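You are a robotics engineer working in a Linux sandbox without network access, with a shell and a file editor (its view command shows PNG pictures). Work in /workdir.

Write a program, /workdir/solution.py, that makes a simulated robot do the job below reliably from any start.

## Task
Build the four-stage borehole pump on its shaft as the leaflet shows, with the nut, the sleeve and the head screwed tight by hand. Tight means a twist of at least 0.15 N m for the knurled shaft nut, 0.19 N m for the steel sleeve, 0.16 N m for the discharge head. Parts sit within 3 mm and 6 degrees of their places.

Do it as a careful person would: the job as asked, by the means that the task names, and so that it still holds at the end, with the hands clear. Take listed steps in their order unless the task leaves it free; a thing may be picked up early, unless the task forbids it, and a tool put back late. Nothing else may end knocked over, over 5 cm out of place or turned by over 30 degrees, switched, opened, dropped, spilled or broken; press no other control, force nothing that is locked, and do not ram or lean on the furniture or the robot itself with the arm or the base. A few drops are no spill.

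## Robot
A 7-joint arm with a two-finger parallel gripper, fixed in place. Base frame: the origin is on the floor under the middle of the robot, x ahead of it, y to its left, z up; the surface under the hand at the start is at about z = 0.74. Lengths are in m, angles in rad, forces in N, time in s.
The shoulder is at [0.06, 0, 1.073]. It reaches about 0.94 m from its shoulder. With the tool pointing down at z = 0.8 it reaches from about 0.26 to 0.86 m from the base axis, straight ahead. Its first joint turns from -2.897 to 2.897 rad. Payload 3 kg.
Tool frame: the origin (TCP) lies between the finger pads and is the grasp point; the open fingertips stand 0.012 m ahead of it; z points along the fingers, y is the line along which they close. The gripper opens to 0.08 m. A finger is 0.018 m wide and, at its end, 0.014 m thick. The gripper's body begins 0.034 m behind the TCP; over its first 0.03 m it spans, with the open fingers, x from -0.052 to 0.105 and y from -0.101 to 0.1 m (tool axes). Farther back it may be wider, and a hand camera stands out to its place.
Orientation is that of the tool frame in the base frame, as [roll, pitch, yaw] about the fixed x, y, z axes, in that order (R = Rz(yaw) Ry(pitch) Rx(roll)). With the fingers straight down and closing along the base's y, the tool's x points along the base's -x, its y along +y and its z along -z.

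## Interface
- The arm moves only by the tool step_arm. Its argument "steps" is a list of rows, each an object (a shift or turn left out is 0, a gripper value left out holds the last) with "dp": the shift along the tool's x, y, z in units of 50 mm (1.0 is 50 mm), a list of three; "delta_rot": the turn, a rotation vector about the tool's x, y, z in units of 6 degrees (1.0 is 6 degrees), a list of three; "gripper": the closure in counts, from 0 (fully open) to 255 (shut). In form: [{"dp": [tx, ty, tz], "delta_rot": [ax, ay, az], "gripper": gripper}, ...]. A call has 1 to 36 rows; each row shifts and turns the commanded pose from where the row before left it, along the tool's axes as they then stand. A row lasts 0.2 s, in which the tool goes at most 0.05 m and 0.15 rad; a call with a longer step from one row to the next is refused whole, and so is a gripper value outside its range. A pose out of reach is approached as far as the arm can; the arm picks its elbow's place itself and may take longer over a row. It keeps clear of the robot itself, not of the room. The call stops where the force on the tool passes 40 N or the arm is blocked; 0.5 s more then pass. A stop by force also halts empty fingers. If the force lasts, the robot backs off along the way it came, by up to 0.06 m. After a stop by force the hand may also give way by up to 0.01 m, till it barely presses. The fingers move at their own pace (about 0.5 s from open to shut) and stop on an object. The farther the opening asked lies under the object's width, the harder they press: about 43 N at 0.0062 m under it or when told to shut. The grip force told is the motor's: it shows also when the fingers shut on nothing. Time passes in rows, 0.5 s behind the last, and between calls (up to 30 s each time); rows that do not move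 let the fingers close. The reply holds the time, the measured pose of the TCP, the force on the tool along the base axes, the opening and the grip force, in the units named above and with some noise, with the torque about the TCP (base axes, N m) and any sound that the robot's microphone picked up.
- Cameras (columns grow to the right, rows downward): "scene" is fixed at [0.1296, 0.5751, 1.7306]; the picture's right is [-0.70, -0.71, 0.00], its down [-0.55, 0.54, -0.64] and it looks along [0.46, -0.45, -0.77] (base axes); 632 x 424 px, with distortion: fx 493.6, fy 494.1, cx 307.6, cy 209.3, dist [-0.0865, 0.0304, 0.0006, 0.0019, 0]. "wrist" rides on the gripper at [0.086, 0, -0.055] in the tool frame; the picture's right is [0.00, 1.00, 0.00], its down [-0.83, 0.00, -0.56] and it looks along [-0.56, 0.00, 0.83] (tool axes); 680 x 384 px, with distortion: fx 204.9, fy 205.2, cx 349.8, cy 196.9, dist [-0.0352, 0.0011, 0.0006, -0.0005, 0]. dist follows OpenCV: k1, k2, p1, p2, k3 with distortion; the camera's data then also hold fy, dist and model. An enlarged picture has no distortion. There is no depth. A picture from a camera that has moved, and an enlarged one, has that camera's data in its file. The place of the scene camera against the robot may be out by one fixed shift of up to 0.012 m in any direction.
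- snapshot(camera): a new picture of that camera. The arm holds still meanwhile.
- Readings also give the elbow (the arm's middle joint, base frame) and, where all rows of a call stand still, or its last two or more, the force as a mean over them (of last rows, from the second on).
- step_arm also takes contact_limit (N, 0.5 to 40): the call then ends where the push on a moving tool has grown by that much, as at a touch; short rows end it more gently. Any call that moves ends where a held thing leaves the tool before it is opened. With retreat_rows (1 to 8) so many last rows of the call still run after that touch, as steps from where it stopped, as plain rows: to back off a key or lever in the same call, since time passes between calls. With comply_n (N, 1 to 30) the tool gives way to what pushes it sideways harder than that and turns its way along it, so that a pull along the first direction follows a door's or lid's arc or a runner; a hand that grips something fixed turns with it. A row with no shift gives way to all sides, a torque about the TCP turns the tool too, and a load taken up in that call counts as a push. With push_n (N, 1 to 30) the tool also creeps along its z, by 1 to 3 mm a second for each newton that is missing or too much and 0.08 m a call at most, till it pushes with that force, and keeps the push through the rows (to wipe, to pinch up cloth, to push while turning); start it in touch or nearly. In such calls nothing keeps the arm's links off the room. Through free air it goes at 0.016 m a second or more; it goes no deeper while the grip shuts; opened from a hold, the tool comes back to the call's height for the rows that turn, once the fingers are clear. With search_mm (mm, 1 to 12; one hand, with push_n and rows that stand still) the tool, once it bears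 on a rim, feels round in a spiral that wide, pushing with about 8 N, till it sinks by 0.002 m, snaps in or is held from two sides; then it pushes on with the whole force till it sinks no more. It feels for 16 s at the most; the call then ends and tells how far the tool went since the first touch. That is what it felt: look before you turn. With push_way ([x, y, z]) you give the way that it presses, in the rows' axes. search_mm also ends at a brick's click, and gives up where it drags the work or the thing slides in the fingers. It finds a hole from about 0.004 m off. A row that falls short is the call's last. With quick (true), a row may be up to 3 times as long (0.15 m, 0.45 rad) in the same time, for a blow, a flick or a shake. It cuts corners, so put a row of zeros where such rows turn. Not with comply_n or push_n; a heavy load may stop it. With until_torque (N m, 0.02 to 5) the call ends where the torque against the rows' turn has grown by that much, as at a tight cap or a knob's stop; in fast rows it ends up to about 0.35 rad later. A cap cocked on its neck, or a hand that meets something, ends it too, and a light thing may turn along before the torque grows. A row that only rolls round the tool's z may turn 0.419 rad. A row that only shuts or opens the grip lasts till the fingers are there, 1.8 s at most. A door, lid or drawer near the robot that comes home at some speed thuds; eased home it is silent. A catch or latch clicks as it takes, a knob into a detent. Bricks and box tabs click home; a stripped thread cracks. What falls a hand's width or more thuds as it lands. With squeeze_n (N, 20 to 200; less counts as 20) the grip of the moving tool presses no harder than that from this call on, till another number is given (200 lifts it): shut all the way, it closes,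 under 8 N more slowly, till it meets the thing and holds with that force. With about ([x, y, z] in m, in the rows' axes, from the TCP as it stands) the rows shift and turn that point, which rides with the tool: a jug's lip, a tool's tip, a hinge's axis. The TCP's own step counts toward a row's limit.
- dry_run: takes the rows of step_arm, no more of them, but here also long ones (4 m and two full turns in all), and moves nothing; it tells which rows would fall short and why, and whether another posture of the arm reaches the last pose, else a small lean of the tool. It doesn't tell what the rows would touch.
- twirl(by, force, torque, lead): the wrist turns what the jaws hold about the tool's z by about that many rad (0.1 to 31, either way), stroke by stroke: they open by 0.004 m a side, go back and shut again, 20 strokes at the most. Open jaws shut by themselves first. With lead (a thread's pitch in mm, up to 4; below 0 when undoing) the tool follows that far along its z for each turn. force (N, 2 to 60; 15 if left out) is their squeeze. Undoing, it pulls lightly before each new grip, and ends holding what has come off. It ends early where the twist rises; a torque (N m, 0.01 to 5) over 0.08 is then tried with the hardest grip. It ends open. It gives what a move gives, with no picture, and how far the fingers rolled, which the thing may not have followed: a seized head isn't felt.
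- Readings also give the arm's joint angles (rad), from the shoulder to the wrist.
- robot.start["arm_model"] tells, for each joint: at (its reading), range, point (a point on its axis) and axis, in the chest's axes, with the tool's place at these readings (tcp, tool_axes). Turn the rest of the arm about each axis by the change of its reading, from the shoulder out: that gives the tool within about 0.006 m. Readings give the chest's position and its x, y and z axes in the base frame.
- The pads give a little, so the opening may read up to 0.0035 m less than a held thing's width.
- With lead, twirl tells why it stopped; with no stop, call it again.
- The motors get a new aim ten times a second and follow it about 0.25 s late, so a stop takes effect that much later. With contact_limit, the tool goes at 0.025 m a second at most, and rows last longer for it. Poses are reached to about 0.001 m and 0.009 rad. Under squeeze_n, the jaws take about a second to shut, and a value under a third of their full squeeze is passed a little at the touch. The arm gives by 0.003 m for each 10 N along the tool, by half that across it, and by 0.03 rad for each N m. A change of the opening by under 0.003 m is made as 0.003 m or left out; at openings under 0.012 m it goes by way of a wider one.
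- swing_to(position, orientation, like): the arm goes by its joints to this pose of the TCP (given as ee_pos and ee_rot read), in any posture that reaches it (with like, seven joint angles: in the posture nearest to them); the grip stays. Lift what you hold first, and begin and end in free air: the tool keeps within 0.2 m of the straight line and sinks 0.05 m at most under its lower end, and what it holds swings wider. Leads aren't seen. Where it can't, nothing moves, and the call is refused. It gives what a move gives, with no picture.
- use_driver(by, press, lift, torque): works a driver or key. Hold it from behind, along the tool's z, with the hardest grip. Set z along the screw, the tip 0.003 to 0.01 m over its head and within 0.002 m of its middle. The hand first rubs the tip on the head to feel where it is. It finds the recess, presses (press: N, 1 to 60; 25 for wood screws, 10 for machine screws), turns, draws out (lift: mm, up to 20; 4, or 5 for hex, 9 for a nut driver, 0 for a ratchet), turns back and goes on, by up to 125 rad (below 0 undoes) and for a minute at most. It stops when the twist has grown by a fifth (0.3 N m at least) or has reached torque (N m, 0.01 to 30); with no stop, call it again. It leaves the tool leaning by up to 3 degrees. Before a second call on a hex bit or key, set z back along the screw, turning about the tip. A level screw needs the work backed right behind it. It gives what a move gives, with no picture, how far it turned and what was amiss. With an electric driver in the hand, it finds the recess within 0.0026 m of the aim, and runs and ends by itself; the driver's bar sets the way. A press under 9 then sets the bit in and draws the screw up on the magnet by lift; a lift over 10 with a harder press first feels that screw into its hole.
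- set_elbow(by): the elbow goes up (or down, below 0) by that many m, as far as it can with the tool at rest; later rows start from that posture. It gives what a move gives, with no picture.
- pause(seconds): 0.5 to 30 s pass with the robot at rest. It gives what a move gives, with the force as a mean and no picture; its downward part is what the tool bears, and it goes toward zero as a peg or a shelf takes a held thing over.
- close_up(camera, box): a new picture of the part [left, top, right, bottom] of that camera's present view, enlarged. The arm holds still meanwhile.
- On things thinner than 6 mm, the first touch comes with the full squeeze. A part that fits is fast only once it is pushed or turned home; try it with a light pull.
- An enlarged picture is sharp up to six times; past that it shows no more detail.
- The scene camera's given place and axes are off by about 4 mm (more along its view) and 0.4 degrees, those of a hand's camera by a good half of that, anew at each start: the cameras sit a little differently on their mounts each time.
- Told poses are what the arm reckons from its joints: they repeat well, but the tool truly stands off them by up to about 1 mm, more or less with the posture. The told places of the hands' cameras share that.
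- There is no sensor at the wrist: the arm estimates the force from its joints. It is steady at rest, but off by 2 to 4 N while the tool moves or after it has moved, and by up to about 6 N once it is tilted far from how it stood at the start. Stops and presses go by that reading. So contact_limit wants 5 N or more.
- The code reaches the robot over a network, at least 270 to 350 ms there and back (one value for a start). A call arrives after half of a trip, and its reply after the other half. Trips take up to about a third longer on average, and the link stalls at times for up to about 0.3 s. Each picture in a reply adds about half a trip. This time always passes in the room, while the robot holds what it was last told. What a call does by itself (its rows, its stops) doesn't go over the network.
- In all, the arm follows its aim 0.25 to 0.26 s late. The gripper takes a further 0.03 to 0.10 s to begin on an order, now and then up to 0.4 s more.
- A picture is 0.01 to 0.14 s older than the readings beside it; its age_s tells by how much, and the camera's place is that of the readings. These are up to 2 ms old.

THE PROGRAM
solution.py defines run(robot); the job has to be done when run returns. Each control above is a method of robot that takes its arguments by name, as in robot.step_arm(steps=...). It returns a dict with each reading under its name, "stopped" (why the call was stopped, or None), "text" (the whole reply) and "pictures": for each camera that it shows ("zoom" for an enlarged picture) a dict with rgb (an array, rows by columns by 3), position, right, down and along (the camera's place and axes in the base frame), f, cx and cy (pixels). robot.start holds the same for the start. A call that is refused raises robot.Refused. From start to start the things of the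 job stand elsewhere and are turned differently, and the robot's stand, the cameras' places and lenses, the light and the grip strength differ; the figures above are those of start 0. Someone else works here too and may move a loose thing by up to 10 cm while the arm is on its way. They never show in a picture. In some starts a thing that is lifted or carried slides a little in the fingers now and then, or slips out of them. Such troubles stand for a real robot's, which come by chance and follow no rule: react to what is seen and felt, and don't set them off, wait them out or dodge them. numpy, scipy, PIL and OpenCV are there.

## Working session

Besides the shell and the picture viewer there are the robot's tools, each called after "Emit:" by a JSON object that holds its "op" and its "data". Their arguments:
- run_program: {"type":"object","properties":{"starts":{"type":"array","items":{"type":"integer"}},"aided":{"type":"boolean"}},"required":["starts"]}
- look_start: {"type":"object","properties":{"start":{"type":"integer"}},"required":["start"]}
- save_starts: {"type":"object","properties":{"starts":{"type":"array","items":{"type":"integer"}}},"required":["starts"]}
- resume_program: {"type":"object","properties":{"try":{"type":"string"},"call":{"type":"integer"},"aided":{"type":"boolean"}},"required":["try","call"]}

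Start 0 reads:
time_s: 0.0
ee_pos: [0.4198, -0.2919, 1.191]
ee_rot: [3.14, -0.002, -3.142]
force: [0.0, 0.0, 0.0]
torque: [0.0, 0.0, 0.0]
opening: 0.0799
finger_force: 0.0
joint angles: [-0.106, -0.354, -0.49, 2.089, -0.168, 1.374, -0.539]
elbow: [0.015, -0.034, 1.3949]
chest position: [0.0, -0.0003, 1.0731]
chest axes: [[1.0, 0.0, 0.0], [0.0, 1.0, 0.0], [0.0, 0.0, 1.0]]
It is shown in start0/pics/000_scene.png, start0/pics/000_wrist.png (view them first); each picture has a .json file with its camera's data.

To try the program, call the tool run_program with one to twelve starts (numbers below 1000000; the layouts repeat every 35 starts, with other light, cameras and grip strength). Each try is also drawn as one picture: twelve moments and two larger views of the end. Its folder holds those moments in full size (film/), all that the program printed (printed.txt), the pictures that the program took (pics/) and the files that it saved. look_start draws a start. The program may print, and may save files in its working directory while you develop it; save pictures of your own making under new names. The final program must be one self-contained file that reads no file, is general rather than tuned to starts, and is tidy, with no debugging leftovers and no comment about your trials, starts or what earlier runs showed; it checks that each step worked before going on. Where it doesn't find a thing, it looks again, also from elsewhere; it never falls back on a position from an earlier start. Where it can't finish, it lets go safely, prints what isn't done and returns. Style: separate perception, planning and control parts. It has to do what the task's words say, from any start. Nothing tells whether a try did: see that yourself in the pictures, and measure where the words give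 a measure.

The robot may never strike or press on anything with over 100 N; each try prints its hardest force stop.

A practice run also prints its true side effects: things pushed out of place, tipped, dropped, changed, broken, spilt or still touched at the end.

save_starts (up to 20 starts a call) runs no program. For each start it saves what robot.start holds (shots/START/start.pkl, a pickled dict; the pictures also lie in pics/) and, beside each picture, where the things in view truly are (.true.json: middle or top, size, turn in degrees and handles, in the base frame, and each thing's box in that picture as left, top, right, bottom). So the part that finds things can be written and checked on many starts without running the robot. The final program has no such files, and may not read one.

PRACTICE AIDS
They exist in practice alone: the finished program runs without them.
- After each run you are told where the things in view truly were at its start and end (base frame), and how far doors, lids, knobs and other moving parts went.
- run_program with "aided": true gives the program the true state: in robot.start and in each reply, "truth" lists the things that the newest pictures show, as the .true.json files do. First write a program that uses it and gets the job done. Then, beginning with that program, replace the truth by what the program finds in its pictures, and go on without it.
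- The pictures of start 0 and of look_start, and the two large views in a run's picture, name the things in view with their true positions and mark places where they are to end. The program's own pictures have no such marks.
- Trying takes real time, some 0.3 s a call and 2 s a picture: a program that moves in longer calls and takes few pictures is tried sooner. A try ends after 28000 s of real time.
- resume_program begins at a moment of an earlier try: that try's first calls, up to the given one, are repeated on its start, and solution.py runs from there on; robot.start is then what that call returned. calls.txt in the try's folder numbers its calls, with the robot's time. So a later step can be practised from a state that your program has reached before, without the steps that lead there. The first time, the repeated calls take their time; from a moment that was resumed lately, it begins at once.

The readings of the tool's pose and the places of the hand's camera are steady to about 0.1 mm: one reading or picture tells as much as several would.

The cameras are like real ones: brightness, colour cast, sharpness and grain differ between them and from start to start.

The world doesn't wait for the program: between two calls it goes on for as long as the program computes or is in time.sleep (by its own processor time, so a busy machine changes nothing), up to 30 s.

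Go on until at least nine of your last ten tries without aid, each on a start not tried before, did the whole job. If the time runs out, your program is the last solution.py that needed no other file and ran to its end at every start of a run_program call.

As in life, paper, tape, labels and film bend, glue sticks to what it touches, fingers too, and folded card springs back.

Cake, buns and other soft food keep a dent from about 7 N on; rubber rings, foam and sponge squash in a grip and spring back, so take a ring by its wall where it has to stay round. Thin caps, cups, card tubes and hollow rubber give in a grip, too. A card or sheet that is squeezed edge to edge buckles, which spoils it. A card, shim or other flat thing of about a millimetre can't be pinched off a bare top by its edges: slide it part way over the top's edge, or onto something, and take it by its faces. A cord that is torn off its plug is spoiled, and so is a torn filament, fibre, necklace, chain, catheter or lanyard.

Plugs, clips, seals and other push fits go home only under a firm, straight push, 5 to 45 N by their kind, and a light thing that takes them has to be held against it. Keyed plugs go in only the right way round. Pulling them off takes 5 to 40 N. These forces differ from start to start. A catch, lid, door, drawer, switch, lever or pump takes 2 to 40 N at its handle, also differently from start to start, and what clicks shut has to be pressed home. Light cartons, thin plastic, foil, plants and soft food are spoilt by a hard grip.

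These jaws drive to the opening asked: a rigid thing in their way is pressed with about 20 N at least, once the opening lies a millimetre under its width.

```bash
cd /workdir; ls -laR . | head -50; cat start0/pics/*.json; nproc; free -g; python3 -c "import cv2, scipy, numpy; print(cv2.__version__, scipy.__version__, numpy.__version__)"; python3 --version
```

```text
.:
total 16
drwxr-xr-x  4 agent agent 4096 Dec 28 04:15 .
drwxr-xr-x 22 root  root  4096 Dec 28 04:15 ..
drwxr-xr-x  2 agent agent 4096 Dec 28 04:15 pics
drwxr-xr-x  3 agent agent 4096 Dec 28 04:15 start0

./pics:
total 8
drwxr-xr-x 2 agent agent 4096 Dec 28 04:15 .
drwxr-xr-x 4 agent agent 4096 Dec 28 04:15 ..

./start0:
total 12
drwxr-xr-x 3 agent agent 4096 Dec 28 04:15 .
drwxr-xr-x 4 agent agent 4096 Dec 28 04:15 ..
drwxr-xr-x 2 agent agent 4096 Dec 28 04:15 pics

./start0/pics:
total 704
drwxr-xr-x 2 agent agent   4096 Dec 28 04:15 .
drwxr-xr-x 3 agent agent   4096 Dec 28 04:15 ..
-rw-r--r-- 1 agent agent    272 Jan  1  1970 000_scene.json
-rw-r--r-- 1 agent agent 405492 Jan  1  1970 000_scene.png
-rw-r--r-- 1 agent agent    276 Jan  1  1970 000_wrist.json
-rw-r--r-- 1 agent agent 295434 Jan  1  1970 000_wrist.png
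{"position": [0.1296, 0.5751, 1.7306], "right": [-0.6991, -0.715, 0.0], "down": [-0.5506, 0.5384, -0.638], "along": [0.4562, -0.446, -0.77], "f": 493.6, "cx": 307.6, "cy": 209.3, "fy": 494.1, "dist": [-0.0865, 0.0304, 0.0006, 0.0019, 0], "model": "radial", "age_s": 0.026}{"position": [0.3336, -0.2917, 1.2469], "right": [-0.0004, 1.0, 0.0028], "down": [0.8273, -0.0013, 0.5618], "along": [0.5618, 0.0025, -0.8273], "f": 204.9, "cx": 349.8, "cy": 196.9, "fy": 205.2, "dist": [-0.0352, 0.0011, 0.0006, -0.0005, 0], "model": "radial", "age_s": 0.047}2
               total        used        free      shared  buff/cache   available
Mem:               3           0           3           0           0           3
Swap:              0           0           0
4.12.0 1.16.1 2.3.5
Python 3.13.15
```

View /workdir/start0/pics/000_scene.png

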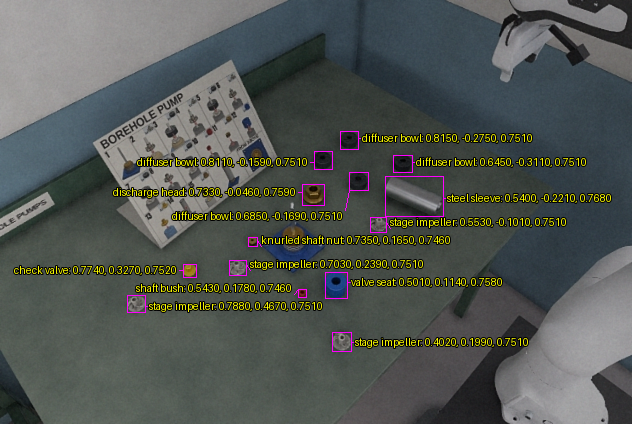

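View /workdir/start0/pics/000_wrist.png

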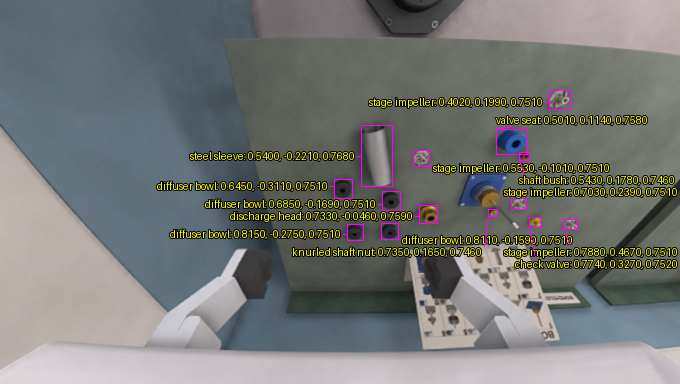

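Emit:
{"op": "save_starts", "data": {"starts": [0,1,2,3,4,5,6,7,8,9,10,11,12,13,14,15,16,17,18,19]}}

```text
shots/0: start.pkl, pics/000_scene.true.json, pics/000_wrist.true.json
shots/1: start.pkl, pics/000_scene.true.json, pics/000_wrist.true.json
shots/2: start.pkl, pics/000_scene.true.json, pics/000_wrist.true.json
shots/3: start.pkl, pics/000_scene.true.json, pics/000_wrist.true.json
shots/4: start.pkl, pics/000_scene.true.json, pics/000_wrist.true.json
shots/5: start.pkl, pics/000_scene.true.json, pics/000_wrist.true.json
shots/6: start.pkl, pics/000_scene.true.json, pics/000_wrist.true.json
shots/7: start.pkl, pics/000_scene.true.json, pics/000_wrist.true.json
shots/8: start.pkl, pics/000_scene.true.json, pics/000_wrist.true.json
shots/9: start.pkl, pics/000_scene.true.json, pics/000_wrist.true.json
shots/10: start.pkl, pics/000_scene.true.json, pics/000_wrist.true.json
shots/11: start.pkl, pics/000_scene.true.json, pics/000_wrist.true.json
shots/12: start.pkl, pics/000_scene.true.json, pics/000_wrist.true.json
shots/13: start.pkl, pics/000_scene.true.json, pics/000_wrist.true.json
shots/14: start.pkl, pics/000_scene.true.json, pics/000_wrist.true.json
shots/15: start.pkl, pics/000_scene.true.json, pics/000_wrist.true.json
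shots/16: start.pkl, pics/000_scene.true.json, pics/000_wrist.true.json
shots/17: start.pkl, pics/000_scene.true.json, pics/000_wrist.true.json
shots/18: start.pkl, pics/000_scene.true.json, pics/000_wrist.true.json
shots/19: start.pkl, pics/000_scene.true.json, pics/000_wrist.true.json
```

```bash
cd /workdir; cat > solution.py <<'E'
import numpy as np, pickle
def run(robot):
    s=robot.start
    print(s.keys())
    for k,v in s.items():
        if k not in('pictures',): print(k, v)
    r=robot.close_up(camera='scene', box=[85,55,285,255])
    print(r['text'])
    print({k:(v if k!='rgb' else v.shape) for k,v in r['pictures']['zoom'].items()})
    r=robot.close_up(camera='scene', box=[90,110,190,210])
    r=robot.close_up(camera='scene', box=[180,60,280,160])
    r=robot.close_up(camera='scene', box=[130,160,230,260])
    r=robot.close_up(camera='scene', box=[180,120,280,220])
    r=robot.close_up(camera='scene', box=[240,180,350,290])
    r=robot.close_up(camera='scene', box=[300,120,450,240])
E
```

```text
(no output)
```

Emit:
{"op": "run_program", "data": {"starts": [0], "aided": true}}

```text
start 0: the program ran to its end; ended at 4 s after 7 calls; force stops 0; side effects: none; picture: runs/002_start0/film.png
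truly, at the start (base frame, m): stage impeller middle [0.402, 0.199, 0.751], turned 1.0 degrees; diffuser bowl middle [0.645, -0.311, 0.751], turned 102.0 degrees; stage impeller middle [0.703, 0.239, 0.751], turned -90.0 degrees; diffuser bowl middle [0.811, -0.159, 0.751], turned -10.0 degrees; stage impeller middle [0.553, -0.101, 0.751], turned -120.0 degrees; diffuser bowl middle [0.815, -0.275, 0.751], turned 4.0 degrees; stage impeller middle [0.788, 0.467, 0.751], turned 145.0 degrees; diffuser bowl middle [0.685, -0.169, 0.751], turned 63.0 degrees; shaft bush middle [0.543, 0.178, 0.746], turned 46.0 degrees; valve seat middle [0.501, 0.114, 0.758], turned 88.0 degrees; check valve middle [0.774, 0.327, 0.752], turned 113.0 degrees; knurled shaft nut middle [0.735, 0.165, 0.746], turned -165.0 degrees; steel sleeve middle [0.54, -0.221, 0.768], turned 14.0 degrees; discharge head middle [0.733, -0.046, 0.759], turned 142.0 degrees
truly, at the end (base frame, m): stage impeller middle [0.402, 0.199, 0.751], turned 1.0 degrees; diffuser bowl middle [0.645, -0.311, 0.751], turned 102.0 degrees; stage impeller middle [0.703, 0.239, 0.751], turned -90.0 degrees; diffuser bowl middle [0.811, -0.159, 0.751], turned -10.0 degrees; stage impeller middle [0.553, -0.101, 0.751], turned -120.0 degrees; diffuser bowl middle [0.815, -0.275, 0.751], turned 4.0 degrees; stage impeller middle [0.788, 0.467, 0.751], turned 145.0 degrees; diffuser bowl middle [0.685, -0.169, 0.751], turned 63.0 degrees; shaft bush middle [0.543, 0.178, 0.746], turned 46.0 degrees; valve seat middle [0.501, 0.114, 0.758], turned 88.0 degrees; check valve middle [0.774, 0.327, 0.752], turned 113.0 degrees; knurled shaft nut middle [0.735, 0.165, 0.746], turned -165.0 degrees; steel sleeve middle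 [0.54, -0.221, 0.768], turned 14.0 degrees; discharge head middle [0.733, -0.046, 0.759], turned 142.0 degrees
re': [0.553, -0.101, 0.751], 'size': [0.039, 0.04, 0.022], 'yaw': -120.0, 'tilt': 0, 'foot_top_z': [0.74, 0.762]}, {'name': 'diffuser bowl', 'centre': [0.815, -0.275, 0.751], 'size': [0.05, 0.05, 0.022], 'yaw': 4.0, 'tilt': 0, 'foot_top_z': [0.74, 0.762]}, {'name': 'stage impeller', 'centre': [0.788, 0.467, 0.751], 'size': [0.039, 0.04, 0.022], 'yaw': 145.0, 'tilt': 0, 'foot_top_z': [0.74, 0.762]}, {'name': 'diffuser bowl', 'centre': [0.685, -0.169, 0.751], 'size': [0.05, 0.05, 0.022], 'yaw': 63.0, 'tilt': 0, 'foot_top_z': [0.74, 0.762]}, {'name': 'shaft bush', 'centre': [0.543, 0.178, 0.746], 'size': [0.017, 0.017, 0.012], 'yaw': 46.0, 'tilt': 0, 'foot_top_z': [0.74, 0.752]}, {'name': 'valve seat', 'centre': [0.501, 0.114, 0.758], 'size': [0.05, 0.05, 0.037], 'yaw': 88.0, 'tilt': 0, 'foot_top_z': [0.74, 0.777]}, {'name': 'check valve', 'centre': [0.774, 0.327, 0.752], 'size': [0.032, 0.032, 0.024], 'yaw': 113.0, 'tilt': 0, 'foot_top_z': [0.74, 0.764]}, {'name': 'knurled shaft nut', 'centre': [0.735, 0.165, 0.746], 'size': [0.022, 0.022, 0.012], 'yaw': -165.0, 'tilt': 0, 'foot_top_z': [0.74, 0.752]}, {'name': 'steel sleeve', 'centre': [0.54, -0.221, 0.768], 'size': [0.056, 0.056, 0.141], 'yaw': 14.0, 'tilt': 90, 'foot_top_z': [0.74, 0.796]}, {'name': 'discharge head', 'centre': [0.733, -0.046, 0.759], 'size': [0.056, 0.056, 0.038], 'yaw': 142.0, 'tilt': 0, 'foot_top_z': [0.74, 0.778]}]
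arm_model {'at': [-0.10699, -0.35465, -0.49061, 2.08864, -0.16703, 1.37375, -0.53861], 'range': [[-2.86234, 2.86234], [-1.72788, 1.72788], [-2.86234, 2.86234], [0.10472, 3.03687], [-2.86234, 2.86234], [-0.57596, 3.12414], [-3.64774, 2.07694]], 'point': [[0.06, 0.0, 0.0], [0.06, 0.0, 0.0], [-0.0491, 0.0117, 0.2963], [0.0146, -0.0342, 0.3216], [0.3446, -0.2471, 0.3253], [0.3446, -0.2471, 0.3253], [0.42, -0.292, 0.2181]], 'axis': [[0.0, 0.0, 1.0], [0.1068, 0.9943, 0.0], [-0.3453, 0.0371, 0.9378], [0.5335, 0.8298, 0.1636], [0.8418, -0.5021, -0.198], [0.5124, 0.8588, 0.0006], [-0.0017, 0.0017, -1.0]], 'slides': [False, False, False, False, False, False, False], 'tcp': [0.4198, -0.2919, 0.1181], 'tool_axes': [[-1.0, -0.0006, 0.0017], [-0.0006, 1.0, 0.0017], [-0.0017, 0.0017, -1.0]]}
2.06 times; it has an f, cx and cy of its own
{'position': array([0.1296, 0.5751, 1.7306]), 'right': array([-0.6991, -0.715 ,  0.    ]), 'down': array([-0.5506,  0.5384, -0.638 ]), 'along': array([ 0.4562, -0.446 , -0.77  ]), 'f': 1014.8, 'cx': 574.6, 'cy': 325.6, 'age_s': 0.027, 'rgb': (421, 632, 3)}
```

```bash
cd /workdir; ls -R runs | head -60; cat runs/002_start0/printed.txt | cut -c1-600; cat runs/002_start0/calls.txt; cat shots/0/pics/000_scene.true.json
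```

```text
runs:
002_start0

runs/002_start0:
calls.txt
film
film.png
pics
printed.txt
solution.py

runs/002_start0/film:
00_0s.png
01_0s.png
02_0s.png
03_0s.png
04_0s.png
05_0s.png
06_4s.png
07_4s.png
08_4s.png
09_4s.png
10_4s.png
11_4s.png

runs/002_start0/pics:
000_scene.json
000_scene.png
000_wrist.json
000_wrist.png
001_zoom.json
001_zoom.png
002_zoom.json
002_zoom.png
003_zoom.json
003_zoom.png
004_zoom.json
004_zoom.png
005_zoom.json
005_zoom.png
006_zoom.json
006_zoom.png
007_zoom.json
007_zoom.png
dict_keys(['stopped', 'text', 'time_s', 'ee_pos', 'ee_rot', 'force', 'torque', 'opening', 'finger_force', 'joint angles', 'elbow', 'chest position', 'chest axes', 'truth', 'pictures', 'arm_model'])
stopped None
text time_s: 0.0
ee_pos: [0.4198, -0.2919, 1.191]
ee_rot: [3.14, -0.002, -3.142]
force: [0.0, 0.0, 0.0]
torque: [0.0, 0.0, 0.0]
opening: 0.0799
finger_force: 0.0
joint angles: [-0.106, -0.354, -0.49, 2.089, -0.168, 1.374, -0.539]
elbow: [0.015, -0.034, 1.3949]
chest position: [0.0, -0.0003, 1.0731]
chest axes: [[1.0, 0.0, 0.0], [0.0, 1.0, 0.0], [0.0, 0.0, 1.0]]
time_s 0.0
ee_pos [0.4198, -0.2919, 1.191]
ee_rot [3.14, -0.002, -3.142]
force [0.0, 0.0, 0.0]
torque [0.0, 0.0, 0.0]
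opening 0.0799
finger_force 0.0
joint angles [-0.106, -0.354, -0.49, 2.089, -0.168, 1.374, -0.539]
elbow [0.015, -0.034, 1.3949]
chest position [0.0, -0.0003, 1.0731]
chest axes [[1.0, 0.0, 0.0], [0.0, 1.0, 0.0], [0.0, 0.0, 1.0]]
truth [{'name': 'stage impeller', 'centre': [0.402, 0.199, 0.751], 'size': [0.039, 0.04, 0.022], 'yaw': 1.0, 'tilt': 0, 'foot_top_z': [0.74, 0.762]}, {'name': 'diffuser bowl', 'centre': [0.645, -0.311, 0.751], 'size': [0.05, 0.05, 0.022], 'yaw': 102.0, 'tilt': 0, 'foot_top_z': [0.74, 0.762]}, {'name': 'stage impeller', 'centre': [0.703, 0.239, 0.751], 'size': [0.039, 0.04, 0.022], 'yaw': -90.0, 'tilt': 0, 'foot_top_z': [0.74, 0.762]}, {'name': 'diffuser bowl', 'centre': [0.811, -0.159, 0.751], 'size': [0.05, 0.05, 0.022], 'yaw': -10.0, 'tilt': 0, 'foot_top_z': [0.74, 0.762]}, {'name': 'stage i
arm_model {'at': [-0.10699, -0.35465, -0.49061, 2.08864, -0.16703, 1.37375, -0.53861], 'range': [[-2.86234, 2.86234], [-1.72788, 1.72788], [-2.86234, 2.86234], [0.10472, 3.03687], [-2.86234, 2.86234], [-0.57596, 3.12414], [-3.64774, 2.07694]], 'point': [[0.06, 0.0, 0.0], [0.06, 0.0, 0.0], [-0.0491, 0.0117, 0.2963], [0.0146, -0.0342, 0.3216], [0.3446, -0.2471, 0.3253], [0.3446, -0.2471, 0.3253], [0.42, -0.292, 0.2181]], 'axis': [[0.0, 0.0, 1.0], [0.1068, 0.9943, 0.0], [-0.3453, 0.0371, 0.9378], [0.5335, 0.8298, 0.1636], [0.8418, -0.5021, -0.198], [0.5124, 0.8588, 0.0006], [-0.0017, 0.0017, -1.0
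2.06 times; it has an f, cx and cy of its own
{'position': array([0.1296, 0.5751, 1.7306]), 'right': array([-0.6991, -0.715 ,  0.    ]), 'down': array([-0.5506,  0.5384, -0.638 ]), 'along': array([ 0.4562, -0.446 , -0.77  ]), 'f': 1014.8, 'cx': 574.6, 'cy': 325.6, 'age_s': 0.027, 'rgb': (421, 632, 3)}
1 0.2 s close_up
2 0.7 s close_up
3 1.4 s close_up
4 1.9 s close_up
5 2.4 s close_up
6 3.0 s close_up
7 3.5 s close_up
{"time_s": 0.0, "things": [{"name": "stage impeller", "centre": [0.402, 0.199, 0.751], "size": [0.039, 0.04, 0.022], "yaw": 1.0, "tilt": 0, "foot_top_z": [0.74, 0.762], "box": [332, 332, 351, 351]}, {"name": "diffuser bowl", "centre": [0.645, -0.311, 0.751], "size": [0.05, 0.05, 0.022], "yaw": 102.0, "tilt": 0, "foot_top_z": [0.74, 0.762], "box": [393, 155, 412, 172]}, {"name": "stage impeller", "centre": [0.703, 0.239, 0.751], "size": [0.039, 0.04, 0.022], "yaw": -90.0, "tilt": 0, "foot_top_z": [0.74, 0.762], "box": [229, 260, 246, 275]}, {"name": "diffuser bowl", "centre": [0.811, -0.159, 0.751], "size": [0.05, 0.05, 0.022], "yaw": -10.0, "tilt": 0, "foot_top_z": [0.74, 0.762], "box": [314, 151, 332, 169]}, {"name": "stage impeller", "centre": [0.553, -0.101, 0.751], "size": [0.039, 0.04, 0.022], "yaw": -120.0, "tilt": 0, "foot_top_z": [0.74, 0.762], "box": [370, 217, 386, 232]}, {"name": "diffuser bowl", "centre": [0.815, -0.275, 0.751], "size": [0.05, 0.05, 0.022], "yaw": 4.0, "tilt": 0, "foot_top_z": [0.74, 0.762], "box": [340, 131, 358, 149]}, {"name": "stage impeller", "centre": [0.788, 0.467, 0.751], "size": [0.039, 0.04, 0.022], "yaw": 145.0, "tilt": 0, "foot_top_z": [0.74, 0.762], "box": [127, 295, 145, 312]}, {"name": "diffuser bowl", "centre": [0.685, -0.169, 0.751], "size": [0.05, 0.05, 0.022], "yaw": 63.0, "tilt": 0, "foot_top_z": [0.74, 0.762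], "box": [349, 172, 368, 190]}, {"name": "shaft bush", "centre": [0.543, 0.178, 0.746], "size": [0.017, 0.017, 0.012], "yaw": 46.0, "tilt": 0, "foot_top_z": [0.74, 0.752], "box": [298, 289, 306, 297]}, {"name": "valve seat", "centre": [0.501, 0.114, 0.758], "size": [0.05, 0.05, 0.037], "yaw": 88.0, "tilt": 0, "foot_top_z": [0.74, 0.777], "box": [325, 272, 347, 298]}, {"name": "check valve", "centre": [0.774, 0.327, 0.752], "size": [0.032, 0.032, 0.024], "yaw": 113.0, "tilt": 0, "foot_top_z": [0.74, 0.764], "box": [183, 264, 196, 277]}, {"name": "knurled shaft nut", "centre": [0.735, 0.165, 0.746], "size": [0.022, 0.022, 0.012], "yaw": -165.0, "tilt": 0, "foot_top_z": [0.74, 0.752], "box": [248, 237, 257, 246]}, {"name": "steel sleeve", "centre": [0.54, -0.221, 0.768], "size": [0.056, 0.056, 0.141], "yaw": 14.0, "tilt": 90, "foot_top_z": [0.74, 0.796], "box": [385, 176, 443, 216]}, {"name": "discharge head", "centre": [0.733, -0.046, 0.759], "size": [0.056, 0.056, 0.038], "yaw": 142.0, "tilt": 0, "foot_top_z": [0.74, 0.778], "box": [302, 184, 324, 205]}]}
```

View /workdir/runs/002_start0/pics/001_zoom.png

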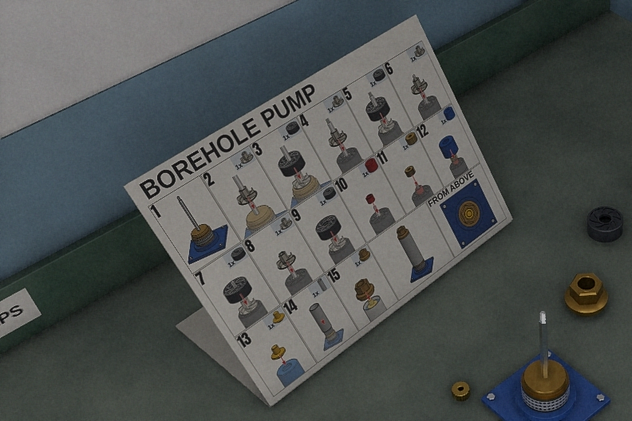

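View /workdir/runs/002_start0/pics/002_zoom.png

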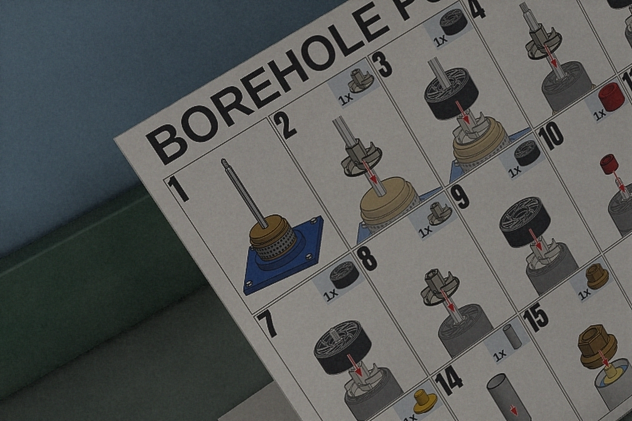

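View /workdir/runs/002_start0/pics/006_zoom.png

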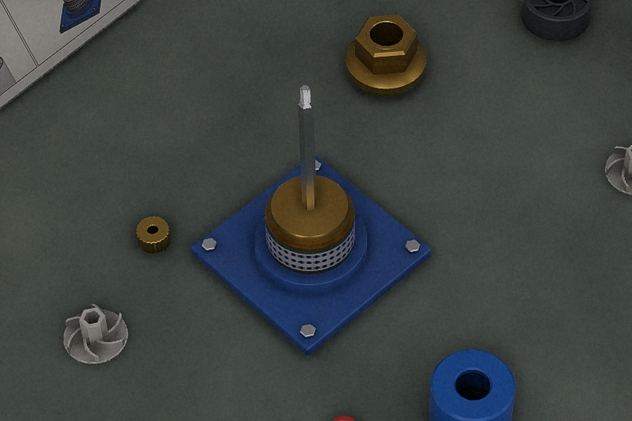

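View /workdir/runs/002_start0/pics/007_zoom.png

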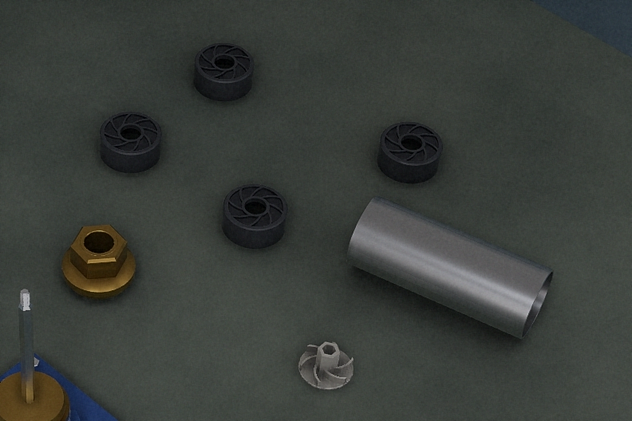

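View /workdir/runs/002_start0/film.png

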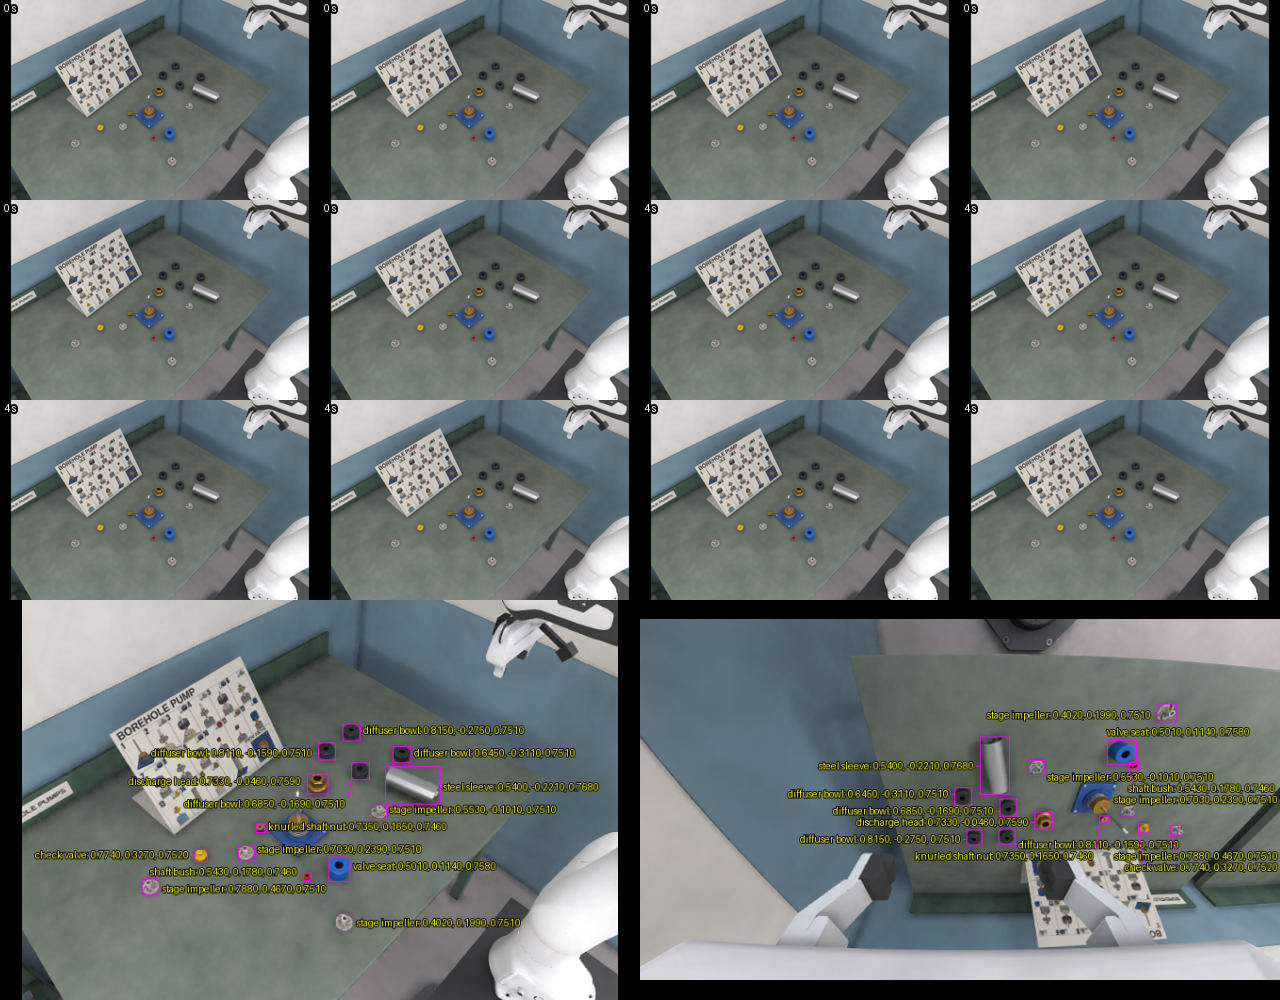

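```bash
cd /workdir; cat > /tmp/m.py <<'E'
import pickle, json, numpy as np, cv2
ims=[];ws=[]
for s in range(20):
    d=pickle.load(open(f'shots/{s}/start.pkl','rb'))
    ims.append(d['pictures']['scene']['rgb']); ws.append(d['pictures']['wrist']['rgb'])
    t=json.load(open(f'shots/{s}/pics/000_scene.true.json'))['things']
    p=d['pictures']
    print(s,d['ee_pos'],d['ee_rot'],d['chest position'],p['scene']['position'],p['scene']['rgb'].shape,p['scene']['f'],p['wrist']['rgb'].shape,p['wrist']['f'],len(t))
    for x in t:
        if x['tilt']!=0 or x['name']=='steel sleeve': print('    ',x)
print(d['pictures']['scene'].keys())
for k in range(0,20,6):
    sub=[cv2.resize(i,(632,424)) for i in ims[k:k+6]]
    while len(sub)<6: sub.append(sub[0]*0)
    cv2.imwrite(f'/tmp/sc{k//6}.png',np.vstack([np.hstack(sub[0:2]),np.hstack(sub[2:4]),np.hstack(sub[4:6])])[...,::-1])
E
python3 /tmp/m.py
```

```text
0 [0.4198, -0.2919, 1.191] [3.14, -0.002, -3.142] [0.0, -0.0003, 1.0731] [0.1296 0.5751 1.7306] (424, 632, 3) 493.6 (384, 680, 3) 204.9 14
     {'name': 'steel sleeve', 'centre': [0.54, -0.221, 0.768], 'size': [0.056, 0.056, 0.141], 'yaw': 14.0, 'tilt': 90, 'foot_top_z': [0.74, 0.796], 'box': [385, 176, 443, 216]}
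1 [0.0426, 0.4492, 1.145] [3.141, 0.0, -3.14] [0.0, 0.0001, 1.073] [ 0.4414 -0.1649  1.7217] (424, 632, 3) 474.2 (384, 680, 3) 204.9 14
     {'name': 'steel sleeve', 'centre': [0.778, 0.343, 0.768], 'size': [0.056, 0.056, 0.141], 'yaw': 129.0, 'tilt': 90, 'foot_top_z': [0.74, 0.796], 'box': [441, 260, 505, 325]}
2 [0.333, -0.352, 1.164] [3.14, 0.0, -3.14] [0.0001, -0.0002, 1.073] [0.4284 0.5637 1.6132] (424, 632, 3) 479.0 (384, 680, 3) 204.9 14
     {'name': 'steel sleeve', 'centre': [0.555, -0.293, 0.768], 'size': [0.056, 0.056, 0.141], 'yaw': -154.0, 'tilt': 90, 'foot_top_z': [0.74, 0.796], 'box': [292, 147, 353, 178]}
3 [0.3978, 0.1, 1.1047] [-3.141, 0.0, -3.14] [-0.0001, -0.0001, 1.0732] [-0.2136 -0.6443  1.791 ] (424, 632, 3) 526.7 (384, 680, 3) 204.9 14
     {'name': 'steel sleeve', 'centre': [0.44, -0.342, 0.768], 'size': [0.056, 0.056, 0.141], 'yaw': 35.0, 'tilt': 90, 'foot_top_z': [0.74, 0.796], 'box': [350, 278, 379, 342]}
4 [0.3643, 0.3881, 1.0925] [-3.141, -0.002, -3.14] [-0.0, -0.0, 1.0731] [-0.3064  0.423   1.4779] (424, 632, 3) 513.1 (384, 680, 3) 204.9 14
     {'name': 'steel sleeve', 'centre': [0.808, 0.339, 0.768], 'size': [0.056, 0.056, 0.141], 'yaw': -177.0, 'tilt': 90, 'foot_top_z': [0.74, 0.796], 'box': [290, 93, 319, 142]}
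5 [0.2473, 0.4329, 1.1672] [-3.14, -0.005, -3.14] [-0.0, -0.0, 1.0731] [ 0.7974 -0.4474  1.9611] (424, 632, 3) 493.9 (384, 680, 3) 204.9 14
     {'name': 'steel sleeve', 'centre': [0.801, 0.023, 0.768], 'size': [0.056, 0.056, 0.141], 'yaw': 6.0, 'tilt': 90, 'foot_top_z': [0.74, 0.796], 'box': [335, 313, 395, 348]}
6 [0.3818, -0.1498, 1.1339] [-3.141, 0.0, 3.141] [0.0001, -0.0001, 1.073] [-0.4337 -0.5473  1.6235] (424, 632, 3) 483.4 (384, 680, 3) 204.9 14
     {'name': 'steel sleeve', 'centre': [0.175, -0.683, 0.768], 'size': [0.056, 0.056, 0.141], 'yaw': -180.0, 'tilt': 90, 'foot_top_z': [0.74, 0.796], 'box': [415, 273, 443, 344]}
7 [0.4081, 0.1411, 1.1765] [-3.14, -0.002, 3.14] [-0.0, 0.0001, 1.073] [ 0.1906 -0.7779  1.4981] (424, 632, 3) 481.3 (384, 680, 3) 204.9 14
     {'name': 'steel sleeve', 'centre': [0.794, -0.429, 0.768], 'size': [0.056, 0.056, 0.141], 'yaw': -51.0, 'tilt': 90, 'foot_top_z': [0.74, 0.796], 'box': [465, 303, 549, 356]}
8 [0.4258, 0.0928, 1.1255] [3.14, 0.0, 3.14] [0.0001, -0.0, 1.073] [ 0.2532 -0.5663  1.6412] (424, 632, 3) 473.8 (384, 680, 3) 204.9 14
     {'name': 'steel sleeve', 'centre': [0.6, -0.141, 0.768], 'size': [0.056, 0.056, 0.141], 'yaw': -175.0, 'tilt': 90, 'foot_top_z': [0.74, 0.796], 'box': [340, 242, 409, 293]}
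9 [0.4024, 0.0805, 1.1062] [-3.141, -0.002, 3.14] [0.0001, -0.0, 1.0729] [0.0356 0.4479 1.6502] (424, 632, 3) 483.5 (384, 680, 3) 204.9 14
     {'name': 'steel sleeve', 'centre': [0.702, 0.053, 0.768], 'size': [0.056, 0.056, 0.141], 'yaw': -6.0, 'tilt': 90, 'foot_top_z': [0.74, 0.796], 'box': [350, 150, 389, 209]}
10 [0.4254, 0.2331, 1.0973] [3.142, 0.002, 3.14] [-0.0, -0.0001, 1.0731] [-0.1892  0.8697  1.4852] (424, 632, 3) 415.1 (384, 680, 3) 204.9 14
     {'name': 'steel sleeve', 'centre': [0.798, 0.374, 0.768], 'size': [0.056, 0.056, 0.141], 'yaw': 171.0, 'tilt': 90, 'foot_top_z': [0.74, 0.796], 'box': [248, 136, 280, 174]}
11 [0.1311, 0.4817, 1.1129] [-3.141, 0.0, -3.14] [-0.0001, 0.0002, 1.0731] [ 0.6266 -0.3692  1.4828] (424, 632, 3) 441.0 (384, 680, 3) 204.9 14
     {'name': 'steel sleeve', 'centre': [0.71, 0.176, 0.768], 'size': [0.056, 0.056, 0.141], 'yaw': -30.0, 'tilt': 90, 'foot_top_z': [0.74, 0.796], 'box': [356, 305, 435, 370]}
12 [0.4522, 0.0597, 1.183] [-3.142, -0.002, 3.141] [0.0001, 0.0001, 1.0728] [-0.0542  0.4317  1.6395] (424, 632, 3) 526.7 (384, 680, 3) 204.9 14
     {'name': 'steel sleeve', 'centre': [0.712, 0.099, 0.768], 'size': [0.056, 0.056, 0.141], 'yaw': -31.0, 'tilt': 90, 'foot_top_z': [0.74, 0.796], 'box': [360, 143, 399, 204]}
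13 [0.4031, 0.0807, 1.1909] [3.14, 0.002, 3.138] [-0.0001, -0.0001, 1.073] [ 0.3032 -0.8581  1.5326] (424, 632, 3) 401.5 (384, 680, 3) 204.9 14
     {'name': 'steel sleeve', 'centre': [0.605, -0.554, 0.768], 'size': [0.056, 0.056, 0.141], 'yaw': -10.0, 'tilt': 90, 'foot_top_z': [0.74, 0.796], 'box': [363, 326, 440, 364]}
14 [0.2809, 0.3417, 1.1694] [-3.141, 0.0, 3.141] [0.0002, 0.0001, 1.073] [ 0.7117 -0.3906  1.497 ] (424, 632, 3) 445.6 (384, 680, 3) 204.9 14
     {'name': 'steel sleeve', 'centre': [0.663, 0.168, 0.768], 'size': [0.056, 0.056, 0.141], 'yaw': -172.0, 'tilt': 90, 'foot_top_z': [0.74, 0.796], 'box': [306, 296, 379, 328]}
15 [0.3693, 0.314, 1.0854] [-3.14, 0.002, -3.14] [-0.0001, -0.0001, 1.0728] [ 0.2208 -0.7939  1.3936] (424, 632, 3) 385.6 (384, 680, 3) 204.9 14
     {'name': 'steel sleeve', 'centre': [0.423, -0.106, 0.768], 'size': [0.056, 0.056, 0.141], 'yaw': 179.0, 'tilt': 90, 'foot_top_z': [0.74, 0.796], 'box': [229, 231, 292, 270]}
16 [0.3854, -0.3041, 1.104] [3.14, 0.0, 3.14] [0.0001, -0.0, 1.073] [0.4215 0.3818 1.7149] (424, 632, 3) 511.4 (384, 680, 3) 204.9 14
     {'name': 'steel sleeve', 'centre': [0.785, -0.433, 0.768], 'size': [0.056, 0.056, 0.141], 'yaw': -175.0, 'tilt': 90, 'foot_top_z': [0.74, 0.796], 'box': [223, 83, 284, 113]}
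17 [0.3088, 0.3528, 1.1285] [-3.141, 0.0, -3.141] [-0.0001, 0.0001, 1.0731] [ 0.435  -0.4117  1.909 ] (424, 632, 3) 526.7 (384, 680, 3) 204.9 14
     {'name': 'steel sleeve', 'centre': [0.858, 0.353, 0.768], 'size': [0.056, 0.056, 0.141], 'yaw': 88.0, 'tilt': 90, 'foot_top_z': [0.74, 0.796], 'box': [442, 220, 474, 276]}
18 [0.3904, 0.3501, 1.1514] [3.141, 0.0, 3.14] [0.0002, -0.0, 1.0731] [ 0.3929 -0.2984  1.6334] (424, 632, 3) 491.5 (384, 680, 3) 204.9 14
     {'name': 'steel sleeve', 'centre': [0.489, 0.041, 0.768], 'size': [0.056, 0.056, 0.141], 'yaw': -27.0, 'tilt': 90, 'foot_top_z': [0.74, 0.796], 'box': [275, 301, 357, 348]}
19 [0.4322, -0.2849, 1.1466] [3.14, 0.0, 3.142] [0.0, -0.0001, 1.073] [0.2324 0.3582 1.6915] (424, 632, 3) 526.7 (384, 680, 3) 204.9 14
     {'name': 'steel sleeve', 'centre': [0.704, -0.288, 0.768], 'size': [0.056, 0.056, 0.141], 'yaw': 31.0, 'tilt': 90, 'foot_top_z': [0.74, 0.796], 'box': [309, 132, 373, 166]}
dict_keys(['position', 'right', 'down', 'along', 'f', 'cx', 'cy', 'fy', 'dist', 'model', 'age_s', 'rgb'])
```

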